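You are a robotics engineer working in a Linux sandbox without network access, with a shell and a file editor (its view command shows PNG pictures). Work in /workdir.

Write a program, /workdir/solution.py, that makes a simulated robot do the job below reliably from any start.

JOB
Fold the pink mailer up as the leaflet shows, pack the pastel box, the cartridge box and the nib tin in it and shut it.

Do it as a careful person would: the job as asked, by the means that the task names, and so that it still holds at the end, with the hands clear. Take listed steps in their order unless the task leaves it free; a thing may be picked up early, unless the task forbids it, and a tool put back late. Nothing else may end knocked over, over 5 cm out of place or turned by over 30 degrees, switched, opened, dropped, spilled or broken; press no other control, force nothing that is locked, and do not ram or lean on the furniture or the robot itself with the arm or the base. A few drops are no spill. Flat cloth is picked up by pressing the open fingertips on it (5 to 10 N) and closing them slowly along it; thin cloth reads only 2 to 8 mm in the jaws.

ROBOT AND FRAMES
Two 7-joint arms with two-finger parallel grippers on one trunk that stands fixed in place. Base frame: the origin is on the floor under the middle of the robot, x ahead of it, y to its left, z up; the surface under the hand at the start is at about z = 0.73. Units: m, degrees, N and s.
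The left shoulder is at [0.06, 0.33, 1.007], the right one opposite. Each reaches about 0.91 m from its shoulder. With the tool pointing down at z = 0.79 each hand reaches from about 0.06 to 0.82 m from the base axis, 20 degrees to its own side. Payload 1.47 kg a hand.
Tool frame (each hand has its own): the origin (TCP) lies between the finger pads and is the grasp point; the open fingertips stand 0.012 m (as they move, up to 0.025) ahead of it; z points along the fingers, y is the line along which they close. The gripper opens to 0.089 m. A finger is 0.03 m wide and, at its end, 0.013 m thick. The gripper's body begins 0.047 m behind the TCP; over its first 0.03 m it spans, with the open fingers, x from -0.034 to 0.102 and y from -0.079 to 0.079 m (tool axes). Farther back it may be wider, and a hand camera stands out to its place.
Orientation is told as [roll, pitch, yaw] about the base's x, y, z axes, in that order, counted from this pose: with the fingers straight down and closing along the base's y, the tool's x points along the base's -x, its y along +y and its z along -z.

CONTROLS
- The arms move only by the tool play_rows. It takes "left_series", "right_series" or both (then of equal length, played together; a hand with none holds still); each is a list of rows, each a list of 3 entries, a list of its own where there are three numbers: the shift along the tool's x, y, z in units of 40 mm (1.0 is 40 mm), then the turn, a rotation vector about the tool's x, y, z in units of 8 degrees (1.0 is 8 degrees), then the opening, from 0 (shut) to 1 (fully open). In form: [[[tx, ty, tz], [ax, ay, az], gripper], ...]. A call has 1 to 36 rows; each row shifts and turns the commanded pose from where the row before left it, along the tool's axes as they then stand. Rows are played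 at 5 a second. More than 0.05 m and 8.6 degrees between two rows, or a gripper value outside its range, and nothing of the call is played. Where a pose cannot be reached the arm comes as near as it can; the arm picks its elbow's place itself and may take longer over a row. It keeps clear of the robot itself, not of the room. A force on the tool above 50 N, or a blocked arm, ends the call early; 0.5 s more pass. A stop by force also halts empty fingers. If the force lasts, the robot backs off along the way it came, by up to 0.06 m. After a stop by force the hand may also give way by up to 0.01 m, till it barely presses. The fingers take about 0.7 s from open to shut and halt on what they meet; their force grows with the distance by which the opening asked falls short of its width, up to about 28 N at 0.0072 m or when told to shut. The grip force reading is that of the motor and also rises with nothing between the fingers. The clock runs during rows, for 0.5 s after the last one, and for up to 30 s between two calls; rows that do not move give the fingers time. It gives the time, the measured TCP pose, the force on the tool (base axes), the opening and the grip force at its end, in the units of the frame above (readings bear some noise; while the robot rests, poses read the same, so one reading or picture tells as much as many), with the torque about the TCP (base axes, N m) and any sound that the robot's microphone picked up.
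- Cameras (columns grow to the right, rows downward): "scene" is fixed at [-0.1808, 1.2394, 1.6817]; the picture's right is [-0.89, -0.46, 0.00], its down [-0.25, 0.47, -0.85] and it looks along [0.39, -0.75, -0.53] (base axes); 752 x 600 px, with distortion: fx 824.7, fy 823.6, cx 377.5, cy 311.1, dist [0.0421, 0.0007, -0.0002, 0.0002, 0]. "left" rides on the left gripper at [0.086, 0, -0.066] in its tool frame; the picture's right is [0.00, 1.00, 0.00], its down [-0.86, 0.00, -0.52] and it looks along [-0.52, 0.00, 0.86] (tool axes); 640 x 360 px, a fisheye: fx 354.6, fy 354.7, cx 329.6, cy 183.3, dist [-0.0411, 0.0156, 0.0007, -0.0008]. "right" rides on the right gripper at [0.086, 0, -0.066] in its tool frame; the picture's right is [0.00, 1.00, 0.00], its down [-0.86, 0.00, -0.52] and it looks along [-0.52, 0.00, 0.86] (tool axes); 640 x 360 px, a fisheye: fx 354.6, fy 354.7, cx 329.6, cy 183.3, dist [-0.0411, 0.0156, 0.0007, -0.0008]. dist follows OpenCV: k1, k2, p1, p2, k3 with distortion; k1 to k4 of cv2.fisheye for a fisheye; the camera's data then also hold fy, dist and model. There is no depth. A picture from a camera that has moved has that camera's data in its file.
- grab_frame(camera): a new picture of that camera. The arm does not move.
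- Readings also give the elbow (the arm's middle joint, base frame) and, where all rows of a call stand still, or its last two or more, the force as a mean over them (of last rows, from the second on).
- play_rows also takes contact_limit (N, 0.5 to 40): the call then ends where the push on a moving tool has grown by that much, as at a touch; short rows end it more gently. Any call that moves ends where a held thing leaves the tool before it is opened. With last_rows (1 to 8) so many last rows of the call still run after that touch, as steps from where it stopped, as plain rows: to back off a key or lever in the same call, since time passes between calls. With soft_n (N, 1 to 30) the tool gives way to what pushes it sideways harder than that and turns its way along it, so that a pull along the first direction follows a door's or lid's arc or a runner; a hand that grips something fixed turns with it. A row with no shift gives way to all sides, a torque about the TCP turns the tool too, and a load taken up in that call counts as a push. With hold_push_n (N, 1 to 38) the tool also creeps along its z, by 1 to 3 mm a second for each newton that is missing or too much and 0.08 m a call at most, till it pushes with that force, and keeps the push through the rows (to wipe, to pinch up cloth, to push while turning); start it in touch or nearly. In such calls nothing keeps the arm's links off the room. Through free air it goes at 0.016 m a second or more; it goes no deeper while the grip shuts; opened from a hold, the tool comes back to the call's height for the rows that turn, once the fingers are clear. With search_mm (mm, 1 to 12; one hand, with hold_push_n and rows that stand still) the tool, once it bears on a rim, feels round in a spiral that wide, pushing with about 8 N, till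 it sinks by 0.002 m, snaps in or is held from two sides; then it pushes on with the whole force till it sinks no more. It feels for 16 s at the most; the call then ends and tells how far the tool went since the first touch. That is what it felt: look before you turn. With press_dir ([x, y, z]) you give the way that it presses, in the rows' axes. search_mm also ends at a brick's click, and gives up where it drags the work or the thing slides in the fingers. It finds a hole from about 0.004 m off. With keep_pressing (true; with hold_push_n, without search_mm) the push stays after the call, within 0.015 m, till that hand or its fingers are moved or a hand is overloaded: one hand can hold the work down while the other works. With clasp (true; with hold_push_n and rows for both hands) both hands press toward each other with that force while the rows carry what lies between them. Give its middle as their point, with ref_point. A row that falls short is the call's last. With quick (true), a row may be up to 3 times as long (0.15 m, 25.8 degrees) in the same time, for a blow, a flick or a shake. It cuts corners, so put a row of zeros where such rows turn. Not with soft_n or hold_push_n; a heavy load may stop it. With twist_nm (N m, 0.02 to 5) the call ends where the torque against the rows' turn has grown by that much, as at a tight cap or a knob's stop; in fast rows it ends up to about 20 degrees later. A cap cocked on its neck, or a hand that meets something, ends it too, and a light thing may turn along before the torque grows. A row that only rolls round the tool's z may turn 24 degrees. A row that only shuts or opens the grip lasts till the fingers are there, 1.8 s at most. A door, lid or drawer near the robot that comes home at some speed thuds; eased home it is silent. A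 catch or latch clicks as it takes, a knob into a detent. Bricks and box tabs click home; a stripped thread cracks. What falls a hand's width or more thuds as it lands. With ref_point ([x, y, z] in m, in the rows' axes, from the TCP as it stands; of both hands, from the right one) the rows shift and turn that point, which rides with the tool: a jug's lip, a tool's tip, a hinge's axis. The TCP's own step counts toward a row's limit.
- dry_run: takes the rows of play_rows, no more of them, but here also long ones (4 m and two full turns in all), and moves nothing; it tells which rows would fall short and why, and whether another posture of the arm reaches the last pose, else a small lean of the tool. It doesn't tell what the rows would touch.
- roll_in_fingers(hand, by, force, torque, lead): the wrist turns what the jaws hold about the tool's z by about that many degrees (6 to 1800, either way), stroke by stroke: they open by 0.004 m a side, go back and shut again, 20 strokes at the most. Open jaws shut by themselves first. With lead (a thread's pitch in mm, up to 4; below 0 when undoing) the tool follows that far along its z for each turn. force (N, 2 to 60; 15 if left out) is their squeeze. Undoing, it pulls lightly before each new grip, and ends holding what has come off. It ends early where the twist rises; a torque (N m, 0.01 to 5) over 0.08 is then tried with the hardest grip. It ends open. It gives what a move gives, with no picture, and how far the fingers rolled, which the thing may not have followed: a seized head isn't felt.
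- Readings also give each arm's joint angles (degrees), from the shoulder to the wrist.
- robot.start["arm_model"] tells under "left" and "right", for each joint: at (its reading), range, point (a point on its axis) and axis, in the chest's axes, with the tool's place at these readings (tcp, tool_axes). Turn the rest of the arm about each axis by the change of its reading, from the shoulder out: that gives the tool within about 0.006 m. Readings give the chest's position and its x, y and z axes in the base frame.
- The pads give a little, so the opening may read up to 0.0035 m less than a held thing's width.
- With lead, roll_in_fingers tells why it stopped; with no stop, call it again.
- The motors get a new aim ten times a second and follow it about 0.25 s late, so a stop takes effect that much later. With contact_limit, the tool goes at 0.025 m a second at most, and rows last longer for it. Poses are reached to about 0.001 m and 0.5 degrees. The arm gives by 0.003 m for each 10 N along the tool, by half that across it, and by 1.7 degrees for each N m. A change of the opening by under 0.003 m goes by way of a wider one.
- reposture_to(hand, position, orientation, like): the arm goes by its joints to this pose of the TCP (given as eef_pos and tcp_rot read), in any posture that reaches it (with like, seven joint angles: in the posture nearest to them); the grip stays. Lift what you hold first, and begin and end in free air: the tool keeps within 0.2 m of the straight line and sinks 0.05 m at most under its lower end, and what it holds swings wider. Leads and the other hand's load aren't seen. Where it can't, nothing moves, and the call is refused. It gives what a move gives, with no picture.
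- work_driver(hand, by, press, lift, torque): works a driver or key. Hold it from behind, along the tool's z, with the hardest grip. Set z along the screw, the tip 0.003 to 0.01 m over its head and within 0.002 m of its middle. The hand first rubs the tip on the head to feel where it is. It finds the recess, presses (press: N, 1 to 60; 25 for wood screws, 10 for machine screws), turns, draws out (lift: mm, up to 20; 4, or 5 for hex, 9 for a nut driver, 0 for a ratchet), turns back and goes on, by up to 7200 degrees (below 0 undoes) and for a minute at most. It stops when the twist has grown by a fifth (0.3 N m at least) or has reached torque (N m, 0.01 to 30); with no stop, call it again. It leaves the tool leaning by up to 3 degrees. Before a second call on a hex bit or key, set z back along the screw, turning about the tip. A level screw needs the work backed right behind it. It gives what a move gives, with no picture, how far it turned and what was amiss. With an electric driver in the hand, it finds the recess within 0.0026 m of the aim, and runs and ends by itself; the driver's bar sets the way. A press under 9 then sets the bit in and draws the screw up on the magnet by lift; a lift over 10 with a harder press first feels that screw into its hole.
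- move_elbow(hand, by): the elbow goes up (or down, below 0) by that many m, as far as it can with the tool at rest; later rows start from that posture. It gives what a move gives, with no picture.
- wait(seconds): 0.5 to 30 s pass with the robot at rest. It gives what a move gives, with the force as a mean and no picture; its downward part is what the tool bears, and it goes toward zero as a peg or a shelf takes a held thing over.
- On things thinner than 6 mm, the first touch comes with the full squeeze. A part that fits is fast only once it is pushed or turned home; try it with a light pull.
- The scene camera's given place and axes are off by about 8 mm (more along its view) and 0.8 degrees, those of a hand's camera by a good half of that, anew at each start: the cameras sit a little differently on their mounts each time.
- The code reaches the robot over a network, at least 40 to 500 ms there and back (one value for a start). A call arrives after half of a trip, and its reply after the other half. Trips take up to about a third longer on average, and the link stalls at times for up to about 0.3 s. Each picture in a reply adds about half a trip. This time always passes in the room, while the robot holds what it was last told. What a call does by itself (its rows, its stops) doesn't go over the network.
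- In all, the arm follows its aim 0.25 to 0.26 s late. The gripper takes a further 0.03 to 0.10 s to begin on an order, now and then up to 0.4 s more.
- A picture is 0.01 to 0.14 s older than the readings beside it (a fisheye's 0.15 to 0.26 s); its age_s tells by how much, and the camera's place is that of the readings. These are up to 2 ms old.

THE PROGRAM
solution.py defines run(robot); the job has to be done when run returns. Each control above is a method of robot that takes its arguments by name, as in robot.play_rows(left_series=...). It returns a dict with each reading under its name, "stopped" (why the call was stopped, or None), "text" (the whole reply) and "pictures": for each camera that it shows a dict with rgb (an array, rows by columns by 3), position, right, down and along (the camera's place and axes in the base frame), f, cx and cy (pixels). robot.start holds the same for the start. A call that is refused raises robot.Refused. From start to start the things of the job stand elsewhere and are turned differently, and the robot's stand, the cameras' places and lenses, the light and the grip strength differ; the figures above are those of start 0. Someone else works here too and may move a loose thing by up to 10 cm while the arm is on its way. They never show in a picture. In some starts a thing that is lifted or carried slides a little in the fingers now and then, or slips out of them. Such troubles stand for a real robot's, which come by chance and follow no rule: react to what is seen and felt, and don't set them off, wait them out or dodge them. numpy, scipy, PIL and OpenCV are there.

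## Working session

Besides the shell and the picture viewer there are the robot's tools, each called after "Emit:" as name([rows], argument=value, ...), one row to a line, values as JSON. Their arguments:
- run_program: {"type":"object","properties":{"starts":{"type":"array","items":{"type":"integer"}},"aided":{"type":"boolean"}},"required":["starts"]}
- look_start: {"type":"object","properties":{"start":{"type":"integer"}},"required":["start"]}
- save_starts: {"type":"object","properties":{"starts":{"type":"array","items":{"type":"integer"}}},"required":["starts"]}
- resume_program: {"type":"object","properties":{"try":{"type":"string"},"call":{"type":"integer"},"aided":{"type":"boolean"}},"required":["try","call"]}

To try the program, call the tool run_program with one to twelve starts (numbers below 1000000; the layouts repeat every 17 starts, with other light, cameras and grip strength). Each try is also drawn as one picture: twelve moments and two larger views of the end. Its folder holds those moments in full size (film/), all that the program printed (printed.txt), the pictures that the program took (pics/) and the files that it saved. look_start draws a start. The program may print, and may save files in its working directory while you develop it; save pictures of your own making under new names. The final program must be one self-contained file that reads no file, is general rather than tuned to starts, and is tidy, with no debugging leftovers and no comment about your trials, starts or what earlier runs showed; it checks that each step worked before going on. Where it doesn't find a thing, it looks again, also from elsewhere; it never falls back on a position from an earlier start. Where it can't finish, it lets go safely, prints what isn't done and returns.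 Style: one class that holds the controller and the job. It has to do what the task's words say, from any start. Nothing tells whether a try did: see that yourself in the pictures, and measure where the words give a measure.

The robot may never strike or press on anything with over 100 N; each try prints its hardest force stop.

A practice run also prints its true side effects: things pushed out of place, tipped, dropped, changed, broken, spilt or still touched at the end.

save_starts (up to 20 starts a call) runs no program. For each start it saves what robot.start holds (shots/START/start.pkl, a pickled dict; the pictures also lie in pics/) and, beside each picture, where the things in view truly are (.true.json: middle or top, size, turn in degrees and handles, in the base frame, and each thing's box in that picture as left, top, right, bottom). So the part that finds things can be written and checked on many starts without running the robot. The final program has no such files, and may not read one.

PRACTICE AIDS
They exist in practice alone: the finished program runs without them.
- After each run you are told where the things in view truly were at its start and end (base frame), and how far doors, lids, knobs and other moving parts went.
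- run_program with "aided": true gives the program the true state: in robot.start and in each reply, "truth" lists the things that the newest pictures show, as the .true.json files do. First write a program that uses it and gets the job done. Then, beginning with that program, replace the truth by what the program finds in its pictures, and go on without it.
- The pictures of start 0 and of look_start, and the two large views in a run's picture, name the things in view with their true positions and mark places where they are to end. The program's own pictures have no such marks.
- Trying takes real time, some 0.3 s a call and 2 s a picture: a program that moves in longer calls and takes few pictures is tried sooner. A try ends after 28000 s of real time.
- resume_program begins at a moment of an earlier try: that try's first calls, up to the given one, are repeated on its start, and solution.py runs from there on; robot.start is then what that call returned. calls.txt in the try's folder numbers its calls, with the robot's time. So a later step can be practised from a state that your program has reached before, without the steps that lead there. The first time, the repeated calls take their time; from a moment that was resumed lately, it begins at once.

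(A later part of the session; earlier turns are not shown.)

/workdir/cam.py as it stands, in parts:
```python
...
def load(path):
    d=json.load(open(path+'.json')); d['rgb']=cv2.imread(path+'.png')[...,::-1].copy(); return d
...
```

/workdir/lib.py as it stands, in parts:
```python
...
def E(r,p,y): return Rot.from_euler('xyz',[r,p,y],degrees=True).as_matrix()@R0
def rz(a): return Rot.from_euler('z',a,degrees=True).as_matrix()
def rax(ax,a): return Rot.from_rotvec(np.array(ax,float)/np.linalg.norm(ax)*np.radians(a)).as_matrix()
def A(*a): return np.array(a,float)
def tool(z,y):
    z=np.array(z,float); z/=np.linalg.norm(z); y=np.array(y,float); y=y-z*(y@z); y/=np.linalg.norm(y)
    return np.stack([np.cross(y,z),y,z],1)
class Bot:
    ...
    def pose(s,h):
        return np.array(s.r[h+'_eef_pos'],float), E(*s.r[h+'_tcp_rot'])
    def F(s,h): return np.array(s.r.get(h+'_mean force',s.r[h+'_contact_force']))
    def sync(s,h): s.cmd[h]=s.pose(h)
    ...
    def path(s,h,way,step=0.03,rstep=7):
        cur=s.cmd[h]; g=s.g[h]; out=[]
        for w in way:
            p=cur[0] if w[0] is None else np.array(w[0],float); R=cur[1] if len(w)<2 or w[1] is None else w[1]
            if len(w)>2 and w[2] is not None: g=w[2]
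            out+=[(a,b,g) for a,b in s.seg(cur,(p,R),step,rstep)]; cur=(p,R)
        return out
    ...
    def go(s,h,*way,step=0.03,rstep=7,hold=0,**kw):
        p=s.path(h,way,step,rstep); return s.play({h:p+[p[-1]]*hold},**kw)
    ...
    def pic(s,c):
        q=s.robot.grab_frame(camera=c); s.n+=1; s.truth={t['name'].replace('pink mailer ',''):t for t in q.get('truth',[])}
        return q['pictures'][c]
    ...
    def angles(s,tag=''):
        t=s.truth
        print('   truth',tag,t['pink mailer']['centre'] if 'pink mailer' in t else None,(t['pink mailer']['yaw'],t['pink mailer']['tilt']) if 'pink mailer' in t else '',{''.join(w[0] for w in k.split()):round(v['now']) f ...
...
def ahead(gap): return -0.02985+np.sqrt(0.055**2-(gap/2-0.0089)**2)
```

Emit:
resume_program(try="015_start0", call=10, aided=true)

```text
start 0: the program ran to its end; ended at 64 s after 23 calls; force stops 0; side effects: post box is still touched; picture: runs/020_start0/film.png
truly, at the start (base frame, m): pink mailer middle [0.336, -0.126, 0.731], turned -103.0 degrees; pastel box middle [0.499, 0.161, 0.739], turned -111.0 degrees; pink mailer inside top [0.34, -0.126, 0.733], turned -103.0 degrees; cartridge box middle [0.599, 0.105, 0.738], turned -114.0 degrees; nib tin middle [0.302, 0.188, 0.738], turned -58.0 degrees; pink mailer tuck flap middle [0.553, -0.175, 0.731], turned to -0.0 degrees (shut 90.0, open 0.0); pink mailer lid middle [0.484, -0.159, 0.731], turned to -0.0 degrees (shut 90.0, open 0.0); pink mailer right lid wing middle [0.463, -0.254, 0.731], turned to 0.0 degrees (shut 90.0, open 0.0); pink mailer left lid wing middle [0.506, -0.065, 0.731], turned to 0.0 degrees (shut 90.0, open 0.0); pink mailer back wall middle [0.411, -0.143, 0.731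], turned to -0.0 degrees (shut 90.0, open 0.0); mailer leaflet middle [0.752, -0.064, 0.863], turned -92.0 degrees; pink mailer right back ear middle [0.386, -0.246, 0.731], turned to 0.0 degrees (shut 90.0, open 0.0); pink mailer left back ear middle [0.433, -0.039, 0.731], turned to 0.0 degrees (shut 90.0, open 0.0); teal art marker cap middle [0.42, 0.289, 0.74], turned 82.0 degrees; yellow art marker cap middle [0.328, 0.286, 0.74], turned 102.0 degrees; pink mailer right outer wall middle [0.31, -0.239, 0.731], turned to -0.0 degrees (shut 90.0, open 0.0)
truly, at the end (base frame, m): pink mailer middle [0.356, -0.115, 0.731], turned -103.0 degrees; pastel box middle [0.499, 0.161, 0.739], turned -111.0 degrees; pink mailer inside top [0.36, -0.116, 0.733], turned -103.0 degrees; cartridge box middle [0.599, 0.105, 0.738], turned -114.0 degrees; nib tin middle [0.302, 0.188, 0.738], turned -58.0 degrees; pink mailer back wall middle [0.43, -0.133, 0.731], turned to 0.0 degrees (shut 90.0, open 0.0); pink mailer front wall middle [0.282, -0.097, 0.731], turned to 0.0 degrees (shut 90.0, open 0.0); pink mailer left outer wall middle [0.383, -0.002, 0.732], turned to 0.1 degrees (shut 90.0, open 0.0); pink mailer left back ear middle [0.454, -0.029, 0.732], turned to 0.0 degrees (shut 90.0, open 0.0); pink mailer left front ear middle [0.308, 0.005, 0.732], turned to 0.0 degrees (shut 90.0, open 0.0); pink mailer left wall top middle [0.39, 0.028, 0.732], turned to -0.0 degrees (shut 90.0, open 0.0); pink mailer lid middle [0.503, -0.15, 0.732], turned to -0.0 degrees (shut 90.0, open 0.0); pink mailer right back ear middle [0.404, -0.236, 0.732], turned to 0.0 degrees (shut 90.0, open 0.0); pink mailer right front ear middle [0.258, -0.201, 0.732], turned to 0.0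 degrees (shut 90.0, open 0.0); pink mailer right outer wall middle [0.329, -0.228, 0.731], turned to 0.0 degrees (shut 90.0, open 0.0); pink mailer left lid wing middle [0.526, -0.056, 0.732], turned to 0.0 degrees (shut 90.0, open 0.0)
truly, parts that move: pink mailer tuck flap turns from 90 (shut) to 0 (open) degrees: -0 at the start, -0 to -0 on the way, -0 at the end; pink mailer lid turns from 90 (shut) to 0 (open) degrees: -0 at the start, -0 to -0 on the way, -0 at the end; pink mailer right lid wing turns from 90 (shut) to 0 (open) degrees: 0 at the start, 0 to 0 on the way, 0 at the end; pink mailer left lid wing turns from 90 (shut) to 0 (open) degrees: 0 at the start, 0 to 0 on the way, 0 at the end; pink mailer back wall turns from 90 (shut) to 0 (open) degrees: -0 at the start, -0 to -0 on the way, 0 at the end; pink mailer right back ear turns from 90 (shut) to 0 (open) degrees: 0 at the start, 0 to 0 on the way, 0 at the end; pink mailer left back ear turns from 90 (shut) to 0 (open) degrees: 0 at the start, 0 to 0 on the way, 0 at the end; pink mailer right outer wall turns from 90 (shut) to 0 (open) degrees: -0 at the start, -0 to 0.1 on the way, 0 at the end
low tip [ -22.7 -119.7   -0.1] F [-0.96 -0.96  0.72] hold [ 2.8 -3.9 14.5]
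push tip [ -22.5 -117.5    0.1] F [-0.73 -5.93  1.57] hold [ 1.5 -0.9 15.2]
10 tip [ -22.3 -116.8    7.2] F [-0.17 -5.6  -1.68] hold [ 1.   0.6 14.7]
   truth  [0.356, -0.115, 0.731] (-103.0, 0) {'fw': 8}
20 tip [ -21.9 -103.7   21.7] F [ 0.1   0.04 -0.19] hold [ 0.9  0.7 14.9]
   truth  [0.356, -0.115, 0.731] (-103.0, 0) {}
46 tip [ -21.9 -102.    39.3] F [-0.18  0.18  0.36] hold [ 0.9  0.7 15.2]
   truth  [0.356, -0.115, 0.731] (-103.0, 0) {}
  SHORT ['left hand out of reach, approached as far as the arm can: row 4 (row 4: the arm would meet the other arm; short by 0.004 m and 0.0 degrees)']
70 tip [-22.1 -98.2  37.6] F [ 1.19 -0.23 -0.1 ] hold [-0.2  0.7 15.3]
   truth  [0.356, -0.115, 0.731] (-103.0, 0) {}
  SHORT ['left hand out of reach, approached as far as the arm can: row 1 (row 1: the arm would meet the other arm; short by 0.022 m and 0.0 degrees)']
back tip [-22.2 -98.3  37.5] F [-0.03 -0.32  0.3 ] hold [ 1.5  0.4 14.9]
   truth  [0.356, -0.115, 0.731] (-103.0, 0) {}
  SHORT ['left hand out of reach, approached as far as the arm can: row 3 (row 3: the arm would meet the other arm; short by 0.003 m and 0.0 degrees)']
90 tip [-23.5 -97.1  37. ] F [ 0.48 -0.29  0.1 ] hold [ 1.2  1.2 15.2]
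   truth  [0.356, -0.115, 0.731] (-103.0, 0) {}
  SHORT ['left hand out of reach, approached as far as the arm can: row 1 (row 1: the arm would meet the other arm; short by 0.02 m and 0.0 degrees)']
back tip [-23.5 -97.3  36.9] F [ 1.09 -1.07 -0.5 ] hold [ 0.6  1.8 16. ]
   truth  [0.356, -0.115, 0.731] (-103.0, 0) {}
```

```bash
cd /workdir; cat > solution.py <<'E'
import sys; sys.path.insert(0,'/workdir')
from lib import *
O=A(0.354,-0.115,0.73); RM=rz(-103.7)
def W(x,y,z): return O+RM@A(x,y,z)/1000
def D(*v): return RM@A(*v)
def M(p): return RM.T@(p-O)*1000
def run(robot):
    b=Bot(robot)
    def tcp(tip,R,gap=0): return tip-R[:,2]*ahead(gap)
    def corner():
        p,R=b.pose('left'); return M(p+R[:,2]*0.0244-R[:,0]*0.015)
    def sh(t): print(t,'corner',np.round(corner(),1),'F',np.round(RM.T@b.F('left'),2),'hold',np.round(RM.T@b.F('right'),1))
    def look(): b.pic('right'); b.angles()
    Rr=rax(D(0,1,0),30)@tool([0,0,-1],D(0,1,0))
    R=tool([0,0,-1],D(0,-1,0))
    print(R[:,0],Rr[:,0])
    Y=22
    def at(x,z,tilt):
        Rt=rax(D(0,-1,0),tilt)@R
        return (W(x,Y,z)-Rt[:,2]*0.0244+Rt[:,0]*0.015,Rt,0)
    b.go('right',(tcp(W(20,Y,100),Rr),Rr,0),(tcp(W(20,Y,20),Rr),Rr,0),step=0.02,hold=2)
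    b.go('right',(None,),hold=10,hold_push_n=14,keep_pressing=True,press_dir=list(b.cmd['right'][1].T@A(0,0,-1)))
    b.go('left',(W(-230,Y,200),E(0,0,120),0),at(-210,100,0),at(-210,15,0),step=0.02,hold=1)
    b.go('left',at(-210,6,0),step=0.002,hold=1); b.sync('left')
    b.go('left',at(-210,-0.5,0),at(-205,-0.5,0),step=0.002,hold=2); sh('low')
    b.go('left',(None,),hold=5,hold_push_n=5,press_dir=list(R.T@D(1,0,0))); sh('push')
    b.sync('left'); x=corner()[0]+0.7; xc=x+115.5
    def arc(a,r=115.5,tilt=None):
        t=np.radians(a); z=r*np.sin(t)
        if tilt is None: tilt=min(30,np.degrees(np.arcsin(min(1,z/34))))
        return at(xc-r*np.cos(t),z,tilt)
    b.go('left',*[arc(a,115.5-a*0.25) for a in np.arange(1,11,1)],hold=2); sh('10'); look()
    b.go('left',*[arc(a,113-(a-10)*0.4) for a in np.arange(12,31,2)],hold=2); sh('30'); look()
    last=30
    for top in (30,60,90):
        b.go('left',*[arc(a,105) for a in range(last,top+1,5)],hold=4); sh(top); look()
        b.go('left',*[arc(a,105) for a in range(top,9,-5)],hold=3); sh('back'); look(); last=10
E
```

```text
(no output)
```

Emit:
resume_program(try="015_start0", call=10, aided=true)

```text
start 0: the program ran to its end; ended at 75 s after 22 calls; force stops 0; side effects: post box is still touched; picture: runs/021_start0/film.png
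truly, at the start (base frame, m): pink mailer middle [0.336, -0.126, 0.731], turned -103.0 degrees; pastel box middle [0.499, 0.161, 0.739], turned -111.0 degrees; pink mailer inside top [0.34, -0.126, 0.733], turned -103.0 degrees; cartridge box middle [0.599, 0.105, 0.738], turned -114.0 degrees; nib tin middle [0.302, 0.188, 0.738], turned -58.0 degrees; pink mailer tuck flap middle [0.553, -0.175, 0.731], turned to -0.0 degrees (shut 90.0, open 0.0); pink mailer lid middle [0.484, -0.159, 0.731], turned to -0.0 degrees (shut 90.0, open 0.0); pink mailer right lid wing middle [0.463, -0.254, 0.731], turned to 0.0 degrees (shut 90.0, open 0.0); pink mailer left lid wing middle [0.506, -0.065, 0.731], turned to 0.0 degrees (shut 90.0, open 0.0); pink mailer back wall middle [0.411, -0.143, 0.731], turned to -0.0 degrees (shut 90.0, open 0.0); mailer leaflet middle [0.752, -0.064, 0.863], turned -92.0 degrees; pink mailer right back ear middle [0.386, -0.246, 0.731], turned to 0.0 degrees (shut 90.0, open 0.0); pink mailer left back ear middle [0.433, -0.039, 0.731], turned to 0.0 degrees (shut 90.0, open 0.0); teal art marker cap middle [0.42, 0.289, 0.74], turned 82.0 degrees; yellow art marker cap middle [0.328, 0.286, 0.74], turned 102.0 degrees; pink mailer right outer wall middle [0.31, -0.239, 0.731], turned to -0.0 degrees (shut 90.0, open 0.0)
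truly, at the end (base frame, m): pink mailer middle [0.354, -0.115, 0.731], turned -104.0 degrees; pastel box middle [0.499, 0.161, 0.739], turned -111.0 degrees; pink mailer inside top [0.358, -0.116, 0.733], turned -104.0 degrees; cartridge box middle [0.599, 0.105, 0.738], turned -114.0 degrees; nib tin middle [0.302, 0.188, 0.738], turned -58.0 degrees; pink mailer left inner wall middle [0.395, 0.057, 0.732], turned to 0.0 degrees (shut 90.0, open 0.0); pink mailer left wall top middle [0.388, 0.028, 0.732], turned to -0.0 degrees (shut 90.0, open 0.0); pink mailer back wall middle [0.428, -0.133, 0.731], turned to 0.0 degrees (shut 90.0, open 0.0); pink mailer left outer wall middle [0.381, -0.002, 0.732], turned to 0.0 degrees (shut 90.0, open 0.0); pink mailer right outer wall middle [0.327, -0.227, 0.732], turned to 0.1 degrees (shut 90.0, open 0.0); pink mailer right back ear middle [0.402, -0.235, 0.732], turned to 0.0 degrees (shut 90.0, open 0.0); pink mailer left back ear middle [0.451, -0.029, 0.732], turned to 0.0 degrees (shut 90.0, open 0.0); pink mailer front wall middle [0.28, -0.097, 0.732], turned to 0.1 degrees (shut 90.0, open 0.0); pink mailer right wall top middle [0.319, -0.257, 0.732], turned to -0.0 degrees (shut 90.0, open 0.0); pink mailer right front ear middle [0.256, -0.2, 0.732], turned to 0.0 degrees (shut 90.0, open 0.0); pink mailer lid middle [0.501, -0.15, 0.732], turned to -0.0 degrees (shut 90.0, open 0.0)
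truly, parts that move: pink mailer tuck flap turns from 90 (shut) to 0 (open) degrees: -0 at the start, -0 to -0 on the way, -0 at the end; pink mailer lid turns from 90 (shut) to 0 (open) degrees: -0 at the start, -0 to -0 on the way, -0 at the end; pink mailer right lid wing turns from 90 (shut) to 0 (open) degrees: 0 at the start, 0 to 0.1 on the way, 0.1 at the end; pink mailer left lid wing turns from 90 (shut) to 0 (open) degrees: 0 at the start, 0 to 0 on the way, 0 at the end; pink mailer back wall turns from 90 (shut) to 0 (open) degrees: -0 at the start, -0 to -0 on the way, 0 at the end; pink mailer right back ear turns from 90 (shut) to 0 (open) degrees: 0 at the start, 0 to 0 on the way, 0 at the end; pink mailer left back ear turns from 90 (shut) to 0 (open) degrees: 0 at the start, 0 to 0 on the way, 0 at the end; pink mailer right outer wall turns from 90 (shut) to 0 (open) degrees: -0 at the start, -0 to 0.1 on the way, 0.1 at the end
[-0.2368 -0.9715 -0.    ] [0.2051 0.8414 0.5   ]
low corner [-206.9   22.9    2.7] F [-4.7  -1.67  9.15] hold [ 3.2 -3.1 13.4]
push corner [-206.3   23.1    2.7] F [-4.67 -0.84  8.56] hold [ 3.3 -3.2 13.9]
10 corner [-199.    20.3   15.2] F [-0.07 -0.05  0.15] hold [ 2.2 -2.5 13.9]
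   truth  [0.354, -0.115, 0.731] (-104.0, 0) {}
30 corner [-179.2   21.2   48.4] F [0.07 0.04 0.2 ] hold [ 1.4 -2.  14.8]
   truth  [0.354, -0.115, 0.731] (-104.0, 0) {}
30 corner [-179.2   21.2   48.3] F [-0.01 -0.01  0.26] hold [ 1.6 -2.2 15.2]
   truth  [0.354, -0.115, 0.731] (-104.0, 0) {}
back corner [-191.    19.    15.4] F [-0.08  0.18  0.04] hold [ 1.7 -2.1 15. ]
   truth  [0.354, -0.115, 0.731] (-104.0, 0) {}
60 corner [-140.    19.1   86.5] F [ 0.21  0.3  -0.18] hold [ 1.3 -2.1 15.1]
   truth  [0.354, -0.115, 0.731] (-104.0, 0) {}
back corner [-191.4   19.8   14.1] F [ 0.19 -0.21 -0.45] hold [ 1.  -1.8 13.8]
   truth  [0.354, -0.115, 0.731] (-104.0, 0) {}
90 corner [-86.5  19.5 101.8] F [-0.05 -0.16 -0.09] hold [ 1.4 -2.2 14.2]
   truth  [0.354, -0.115, 0.731] (-104.0, 0) {}
back corner [-190.8   20.    14.7] F [-0.28  0.1  -0.23] hold [ 1.7 -2.1 14.1]
   truth  [0.354, -0.115, 0.731] (-104.0, 0) {}
```

```bash
cd /workdir; ls; cat lib.py; cat cam.py; cat solution.py; ls runs
```

```text
__pycache__
cam.py
geo0.py
lib.py
pics
runs
shots
solution.py
start0
v
import numpy as np, time, json
from scipy.spatial.transform import Rotation as Rot
np.set_printoptions(precision=4,suppress=True,linewidth=200)
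R0=np.diag([-1.,1,-1])
H=('left','right')
def E(r,p,y): return Rot.from_euler('xyz',[r,p,y],degrees=True).as_matrix()@R0
def rz(a): return Rot.from_euler('z',a,degrees=True).as_matrix()
def rax(ax,a): return Rot.from_rotvec(np.array(ax,float)/np.linalg.norm(ax)*np.radians(a)).as_matrix()
def A(*a): return np.array(a,float)
def tool(z,y):
    z=np.array(z,float); z/=np.linalg.norm(z); y=np.array(y,float); y=y-z*(y@z); y/=np.linalg.norm(y)
    return np.stack([np.cross(y,z),y,z],1)
class Bot:
    def __init__(s,robot,cmd=None):
        s.robot=robot; s.r=robot.start; s.n=0
        if 'left_eef_pos' not in s.r: s.r=robot.wait(seconds=0.5); s.n+=1
        s.cmd={h:s.pose(h) for h in H}
        s.g={h:(0. if s.r[h+'_finger_force']>10 else min(1,s.r[h+'_finger_gap']/0.0887)) for h in H}
    def pose(s,h):
        return np.array(s.r[h+'_eef_pos'],float), E(*s.r[h+'_tcp_rot'])
    def F(s,h): return np.array(s.r.get(h+'_mean force',s.r[h+'_contact_force']))
    def sync(s,h): s.cmd[h]=s.pose(h)
    def seg(s,a,b,step,rstep):
        (p,R),(p1,R1)=a,b
        rv=Rot.from_matrix(R.T@R1).as_rotvec()
        n=int(max(1,np.ceil(np.linalg.norm(p1-p)/step-1e-6),np.ceil(np.degrees(np.linalg.norm(rv))/rstep-1e-6)))
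        return [(p+(p1-p)*(i+1)/n,R@Rot.from_rotvec(rv*(i+1)/n).as_matrix()) for i in range(n)]
    def rows(s,h,path):
        p,R=s.cmd[h]; out=[]
        for p1,R1,g in path:
            out.append([[float(v) for v in R.T@(p1-p)/0.04],[float(v) for v in np.degrees(Rot.from_matrix(R.T@R1).as_rotvec())/8],float(g)])
            p,R=p1,R1
        return out
    def path(s,h,way,step=0.03,rstep=7):
        cur=s.cmd[h]; g=s.g[h]; out=[]
        for w in way:
            p=cur[0] if w[0] is None else np.array(w[0],float); R=cur[1] if len(w)<2 or w[1] is None else w[1]
            if len(w)>2 and w[2] is not None: g=w[2]
            out+=[(a,b,g) for a,b in s.seg(cur,(p,R),step,rstep)]; cur=(p,R)
        return out
    def play(s,paths,**kw):
        n=max(len(v) for v in paths.values())
        paths={h:v+[v[-1]]*(n-len(v)) for h,v in paths.items()}
        for i in range(0,n,36):
            part={h:v[i:i+36] for h,v in paths.items()}
            s.r=s.robot.play_rows(**{h+'_series':s.rows(h,v) for h,v in part.items()},**kw); s.n+=1
            for h,v in part.items(): s.cmd[h]=v[-1][:2]; s.g[h]=v[-1][2]
            s.log(list(part),kw)
            if 'out of reach' in s.r['text'] or 'short by' in s.r['text']:
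                print('  SHORT',[l for l in s.r['text'].split('\n') if 'short' in l or 'reach' in l])
                for h in part:
                    if h+' hand' in s.r['text']: s.sync(h)
            if s.r['stopped']:
                print('  STOP',s.r['stopped'][:90])
                for h in part: s.sync(h)
                break
        return s.r
    def log(s,hs,kw=None):
        with open('log.txt','a') as f:
            notes=[l for l in s.r['text'].split('\n') if not l.startswith(('time','left_','right_','chest','left joints','right joints'))]
            for h in hs:
                p,R=s.pose(h); c=s.cmd[h]
                f.write(f'{s.n} {h[0]} t={s.r["time"]} cmd={np.round(c[0]*1000,1)} err={np.round((p-c[0])*1000,1)} rerr={np.round(np.degrees(Rot.from_matrix(R@c[1].T).as_rotvec()),1)} F={s.F(h)} gap={s.r[h+"_finger_gap"]} q={[round(v) for v in s.r[h+"_joint angles"]]} {notes or ""}\n')
    def go(s,h,*way,step=0.03,rstep=7,hold=0,**kw):
        p=s.path(h,way,step,rstep); return s.play({h:p+[p[-1]]*hold},**kw)
    def wait(s,t=0.5): s.r=s.robot.wait(seconds=t); s.n+=1; return s.r
    def pic(s,c):
        q=s.robot.grab_frame(camera=c); s.n+=1; s.truth={t['name'].replace('pink mailer ',''):t for t in q.get('truth',[])}
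        return q['pictures'][c]
    def show(s,tag,*hs):
        for h in hs or H:
            p,R=s.pose(h); print(f'[{s.n}] {tag} {h[0]} t={s.r["time"]} p={p} err={np.round((p-s.cmd[h][0])*1000,1)} rerr={np.round(np.degrees(Rot.from_matrix(R@s.cmd[h][1].T).as_rotvec()),1)} F={s.F(h)} M={s.r[h+"_moment"]} gap={s.r[h+"_finger_gap"]}')
    def angles(s,tag=''):
        t=s.truth
        print('   truth',tag,t['pink mailer']['centre'] if 'pink mailer' in t else None,(t['pink mailer']['yaw'],t['pink mailer']['tilt']) if 'pink mailer' in t else '',{''.join(w[0] for w in k.split()):round(v['now']) for k,v in sorted(t.items()) if 'now' in v and abs(v['now'])>=0.5})
GAP=0.0888
def ahead(gap): return -0.02985+np.sqrt(0.055**2-(gap/2-0.0089)**2)
import numpy as np, cv2, json
def load(path):
    d=json.load(open(path+'.json')); d['rgb']=cv2.imread(path+'.png')[...,::-1].copy(); return d
def project(c,P):
    P=np.asarray(P,float); A=np.array([c['right'],c['down'],c['along']],float)
    q=(P-np.array(c['position']))@A.T
    k=c['dist']
    if c['model']=='fisheye':
        r=np.hypot(q[...,0],q[...,1])+1e-12; t=np.arctan2(r,q[...,2]); t2=t*t
        s=t*(1+t2*(k[0]+t2*(k[1]+t2*(k[2]+t2*k[3]))))/r
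        x,y=q[...,0]*s,q[...,1]*s
    else:
        z=np.maximum(q[...,2],1e-3); a,b=q[...,0]/z,q[...,1]/z; r2=a*a+b*b; s=1+r2*(k[0]+r2*(k[1]+r2*k[4]))
        x=a*s+2*k[2]*a*b+k[3]*(r2+2*a*a); y=b*s+k[2]*(r2+2*b*b)+2*k[3]*a*b
    return np.stack([c['f']*x+c['cx'],c['fy']*y+c['cy']],-1)
def rect(c,o,ex,ey,xr,yr,res):
    xs=np.arange(xr[0],xr[1],res); ys=np.arange(yr[1],yr[0],-res)
    X,Y=np.meshgrid(xs,ys); P=np.array(o)+X[...,None]*np.array(ex)+Y[...,None]*np.array(ey)
    uv=project(c,P).astype(np.float32)
    return cv2.remap(c['rgb'],uv[...,0],uv[...,1],cv2.INTER_CUBIC)
import sys; sys.path.insert(0,'/workdir')
from lib import *
O=A(0.354,-0.115,0.73); RM=rz(-103.7)
def W(x,y,z): return O+RM@A(x,y,z)/1000
def D(*v): return RM@A(*v)
def M(p): return RM.T@(p-O)*1000
def run(robot):
    b=Bot(robot)
    def tcp(tip,R,gap=0): return tip-R[:,2]*ahead(gap)
    def corner():
        p,R=b.pose('left'); return M(p+R[:,2]*0.0244-R[:,0]*0.015)
    def sh(t): print(t,'corner',np.round(corner(),1),'F',np.round(RM.T@b.F('left'),2),'hold',np.round(RM.T@b.F('right'),1))
    def look(): b.pic('right'); b.angles()
    Rr=rax(D(0,1,0),30)@tool([0,0,-1],D(0,1,0))
    R=tool([0,0,-1],D(0,-1,0))
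    print(R[:,0],Rr[:,0])
    Y=22
    def at(x,z,tilt):
        Rt=rax(D(0,-1,0),tilt)@R
        return (W(x,Y,z)-Rt[:,2]*0.0244+Rt[:,0]*0.015,Rt,0)
    b.go('right',(tcp(W(20,Y,100),Rr),Rr,0),(tcp(W(20,Y,20),Rr),Rr,0),step=0.02,hold=2)
    b.go('right',(None,),hold=10,hold_push_n=14,keep_pressing=True,press_dir=list(b.cmd['right'][1].T@A(0,0,-1)))
    b.go('left',(W(-230,Y,200),E(0,0,120),0),at(-210,100,0),at(-210,15,0),step=0.02,hold=1)
    b.go('left',at(-210,6,0),step=0.002,hold=1); b.sync('left')
    b.go('left',at(-210,-0.5,0),at(-205,-0.5,0),step=0.002,hold=2); sh('low')
    b.go('left',(None,),hold=5,hold_push_n=5,press_dir=list(R.T@D(1,0,0))); sh('push')
    b.sync('left'); x=corner()[0]+0.7; xc=x+115.5
    def arc(a,r=115.5,tilt=None):
        t=np.radians(a); z=r*np.sin(t)
        if tilt is None: tilt=min(30,np.degrees(np.arcsin(min(1,z/34))))
        return at(xc-r*np.cos(t),z,tilt)
    b.go('left',*[arc(a,115.5-a*0.25) for a in np.arange(1,11,1)],hold=2); sh('10'); look()
    b.go('left',*[arc(a,113-(a-10)*0.4) for a in np.arange(12,31,2)],hold=2); sh('30'); look()
    last=30
    for top in (30,60,90):
        b.go('left',*[arc(a,105) for a in range(last,top+1,5)],hold=4); sh(top); look()
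        b.go('left',*[arc(a,105) for a in range(top,9,-5)],hold=3); sh('back'); look(); last=10
002_start0
003_start0
004_start0
005_start0
006_start0
007_start0
008_start0
009_start0
010_start0
011_start0
012_start0
013_start0
014_start0
015_start0
016_start0
017_start0
018_start0
019_start0
020_start0
021_start0
```

View /workdir/start0/pics/000_scene.png

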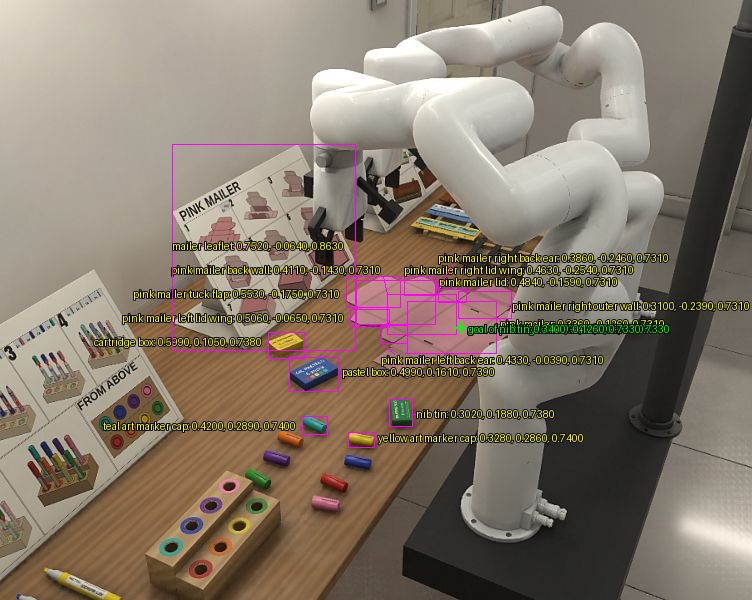

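```bash
cd /workdir; ls -la v pics; cat runs/021_start0/printed.txt | head -60; cat start0/pics/000_scene.true.json 2>/dev/null | head -c 300; ls shots/0 shots/0/pics
```

```text
pics:
total 8
drwxr-xr-x 2 agent agent 4096 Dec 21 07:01 .
drwxr-xr-x 8 agent agent 4096 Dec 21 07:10 ..

v:
total 8056
drwxr-xr-x 2 agent agent    4096 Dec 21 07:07 .
drwxr-xr-x 8 agent agent    4096 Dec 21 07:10 ..
-rw-r--r-- 1 agent agent 1284698 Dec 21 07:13 a.png
-rw-r--r-- 1 agent agent 2480974 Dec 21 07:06 scenes0.png
-rw-r--r-- 1 agent agent 2432406 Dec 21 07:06 scenes1.png
-rw-r--r-- 1 agent agent 2038740 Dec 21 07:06 scenes2.png
[-0.2368 -0.9715 -0.    ] [0.2051 0.8414 0.5   ]
low corner [-206.9   22.9    2.7] F [-4.7  -1.67  9.15] hold [ 3.2 -3.1 13.4]
push corner [-206.3   23.1    2.7] F [-4.67 -0.84  8.56] hold [ 3.3 -3.2 13.9]
10 corner [-199.    20.3   15.2] F [-0.07 -0.05  0.15] hold [ 2.2 -2.5 13.9]
   truth  [0.354, -0.115, 0.731] (-104.0, 0) {}
30 corner [-179.2   21.2   48.4] F [0.07 0.04 0.2 ] hold [ 1.4 -2.  14.8]
   truth  [0.354, -0.115, 0.731] (-104.0, 0) {}
30 corner [-179.2   21.2   48.3] F [-0.01 -0.01  0.26] hold [ 1.6 -2.2 15.2]
   truth  [0.354, -0.115, 0.731] (-104.0, 0) {}
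back corner [-191.    19.    15.4] F [-0.08  0.18  0.04] hold [ 1.7 -2.1 15. ]
   truth  [0.354, -0.115, 0.731] (-104.0, 0) {}
60 corner [-140.    19.1   86.5] F [ 0.21  0.3  -0.18] hold [ 1.3 -2.1 15.1]
   truth  [0.354, -0.115, 0.731] (-104.0, 0) {}
back corner [-191.4   19.8   14.1] F [ 0.19 -0.21 -0.45] hold [ 1.  -1.8 13.8]
   truth  [0.354, -0.115, 0.731] (-104.0, 0) {}
90 corner [-86.5  19.5 101.8] F [-0.05 -0.16 -0.09] hold [ 1.4 -2.2 14.2]
   truth  [0.354, -0.115, 0.731] (-104.0, 0) {}
back corner [-190.8   20.    14.7] F [-0.28  0.1  -0.23] hold [ 1.7 -2.1 14.1]
   truth  [0.354, -0.115, 0.731] (-104.0, 0) {}
shots/0:
pics
start.pkl

shots/0/pics:
000_left.json
000_left.png
000_left.true.json
000_right.json
000_right.png
000_right.true.json
000_scene.json
000_scene.png
000_scene.true.json
```

```bash
cd /workdir; python3 -c "
import json
d=json.load(open('shots/0/pics/000_scene.true.json'))
for t in (d if isinstance(d,list) else d.get('things',d)): print(t)
"; ls runs/00[2-6]_start0/pics
```

```text
{'name': 'pink mailer', 'centre': [0.336, -0.126, 0.731], 'size': [0.176, 0.098, 0.003], 'yaw': -103.0, 'tilt': 0, 'foot_top_z': [0.73, 0.733], 'box': [407, 301, 496, 353]}
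{'name': 'pastel box', 'centre': [0.499, 0.161, 0.739], 'size': [0.078, 0.05, 0.018], 'yaw': -111.0, 'tilt': 0, 'foot_top_z': [0.73, 0.748], 'box': [289, 357, 338, 391]}
{'name': 'pink mailer inside', 'top': [0.34, -0.126, 0.733], 'size': [0.132, 0.071], 'yaw': -103.0}
{'name': 'cartridge box', 'centre': [0.599, 0.105, 0.738], 'size': [0.058, 0.04, 0.017], 'yaw': -114.0, 'tilt': 0, 'foot_top_z': [0.73, 0.747], 'box': [268, 332, 304, 358]}
{'name': 'nib tin', 'centre': [0.302, 0.188, 0.738], 'size': [0.06, 0.036, 0.017], 'yaw': -58.0, 'tilt': 0, 'foot_top_z': [0.73, 0.747], 'box': [389, 399, 412, 426]}
{'name': 'pink mailer tuck flap', 'centre': [0.553, -0.175, 0.731], 'handles': [[0.569, -0.179, 0.731]], 'moves': 'turns', 'axis': [-0.22, -0.97, 0.0], 'pivot': [0.53, -0.17, 0.731], 'now': -0.0, 'shut_open': [90.0, 0.0], 'box': [346, 276, 400, 307]}
{'name': 'pink mailer lid', 'centre': [0.484, -0.159, 0.731], 'moves': 'turns', 'axis': [-0.22, -0.97, 0.0], 'pivot': [0.438, -0.149, 0.731], 'now': -0.0, 'shut_open': [90.0, 0.0], 'box': [356, 280, 435, 324]}
{'name': 'pink mailer right lid wing', 'centre': [0.463, -0.254, 0.731], 'handles': [[0.468, -0.274, 0.731]], 'moves': 'turns', 'axis': [-0.97, 0.22, 0.0], 'pivot': [0.465, -0.234, 0.731], 'now': 0.0, 'shut_open': [90.0, 0.0], 'box': [404, 276, 436, 295]}
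{'name': 'pink mailer left lid wing', 'centre': [0.506, -0.065, 0.731], 'handles': [[0.519, -0.05, 0.731]], 'moves': 'turns', 'axis': [0.97, -0.22, 0.0], 'pivot': [0.5, -0.084, 0.731], 'now': 0.0, 'shut_open': [90.0, 0.0], 'box': [350, 309, 389, 327]}
{'name': 'pink mailer back wall', 'centre': [0.411, -0.143, 0.731], 'moves': 'turns', 'axis': [-0.22, -0.97, 0.0], 'pivot': [0.384, -0.136, 0.731], 'now': -0.0, 'shut_open': [90.0, 0.0], 'box': [387, 294, 456, 334]}
{'name': 'mailer leaflet', 'centre': [0.752, -0.064, 0.863], 'size': [0.42, 0.193, 0.265], 'yaw': -92.0, 'tilt': 0, 'foot_top_z': [0.73, 0.995], 'box': [172, 144, 355, 350]}
{'name': 'pink mailer right back ear', 'centre': [0.386, -0.246, 0.731], 'handles': [[0.379, -0.26, 0.731]], 'moves': 'turns', 'axis': [-0.97, 0.22, 0.0], 'pivot': [0.393, -0.226, 0.731], 'now': 0.0, 'shut_open': [90.0, 0.0], 'box': [438, 289, 466, 302]}
{'name': 'pink mailer left back ear', 'centre': [0.433, -0.039, 0.731], 'handles': [[0.433, -0.023, 0.731]], 'moves': 'turns', 'axis': [0.97, -0.22, 0.0], 'pivot': [0.431, -0.06, 0.731], 'now': 0.0, 'shut_open': [90.0, 0.0], 'box': [381, 325, 407, 343]}
{'name': 'teal art marker cap', 'centre': [0.42, 0.289, 0.74], 'size': [0.018, 0.019, 0.042], 'yaw': 82.0, 'tilt': 90, 'foot_top_z': [0.73, 0.749], 'box': [302, 416, 327, 434]}
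{'name': 'yellow art marker cap', 'centre': [0.328, 0.286, 0.74], 'size': [0.018, 0.019, 0.042], 'yaw': 102.0, 'tilt': 90, 'foot_top_z': [0.73, 0.749], 'box': [348, 432, 374, 447]}
{'name': 'pink mailer right outer wall', 'centre': [0.31, -0.239, 0.731], 'moves': 'turns', 'axis': [-0.97, 0.22, 0.0], 'pivot': [0.317, -0.212, 0.731], 'now': -0.0, 'shut_open': [90.0, 0.0], 'box': [458, 291, 511, 318]}
runs/002_start0/pics:
000_left.json
000_left.png
000_right.json
000_right.png
000_scene.json
000_scene.png
002_right.json
002_right.png
004_right.json
004_right.png
007_right.json
007_right.png
008_scene.json
008_scene.png
010_right.json
010_right.png

runs/003_start0/pics:
000_left.json
000_left.png
000_right.json
000_right.png
000_scene.json
000_scene.png
010_left.json
010_left.png
012_left.json
012_left.png
015_left.json
015_left.png
016_scene.json
016_scene.png

runs/004_start0/pics:
000_left.json
000_left.png
000_right.json
000_right.png
000_scene.json
000_scene.png
014_left.json
014_left.png
017_left.json
017_left.png
019_left.json
019_left.png

runs/005_start0/pics:
000_left.json
000_left.png
000_right.json
000_right.png
000_scene.json
000_scene.png
010_left.json
010_left.png

runs/006_start0/pics:
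016_left.json
016_left.png
018_left.json
018_left.png
021_left.json
021_left.png
```

View /workdir/v/a.png

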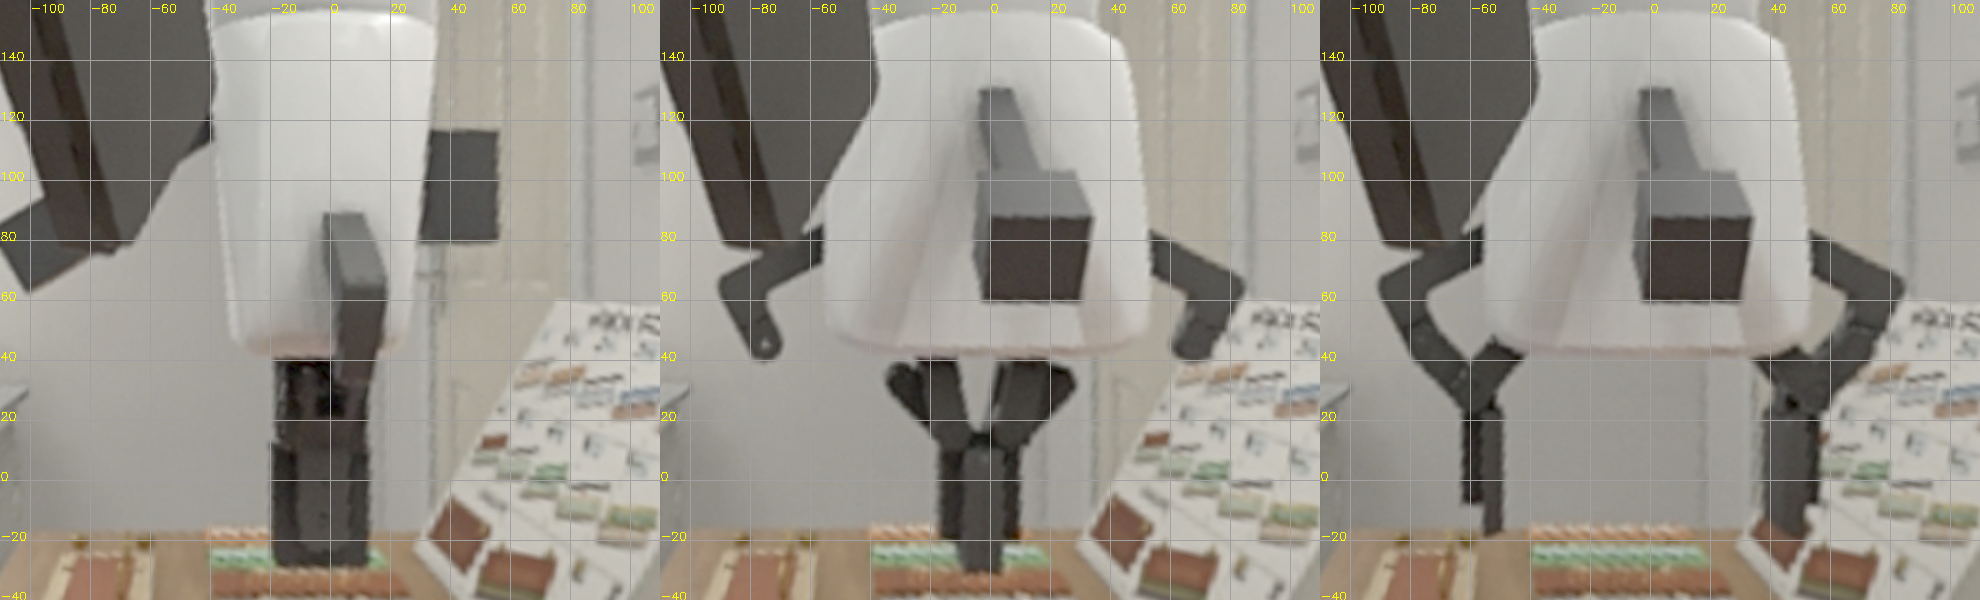

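```bash
cd /workdir; python3 -c "
import cv2,numpy as np
ims=[cv2.imread('runs/002_start0/pics/%s.png'%n) for n in ['002_right','004_right','007_right','010_right']]
cv2.imwrite('v/b.png',cv2.resize(np.vstack([np.hstack(ims[:2]),np.hstack(ims[2:])]),None,fx=1.5,fy=1.5,interpolation=cv2.INTER_CUBIC))"
```

```text
(no output)
```

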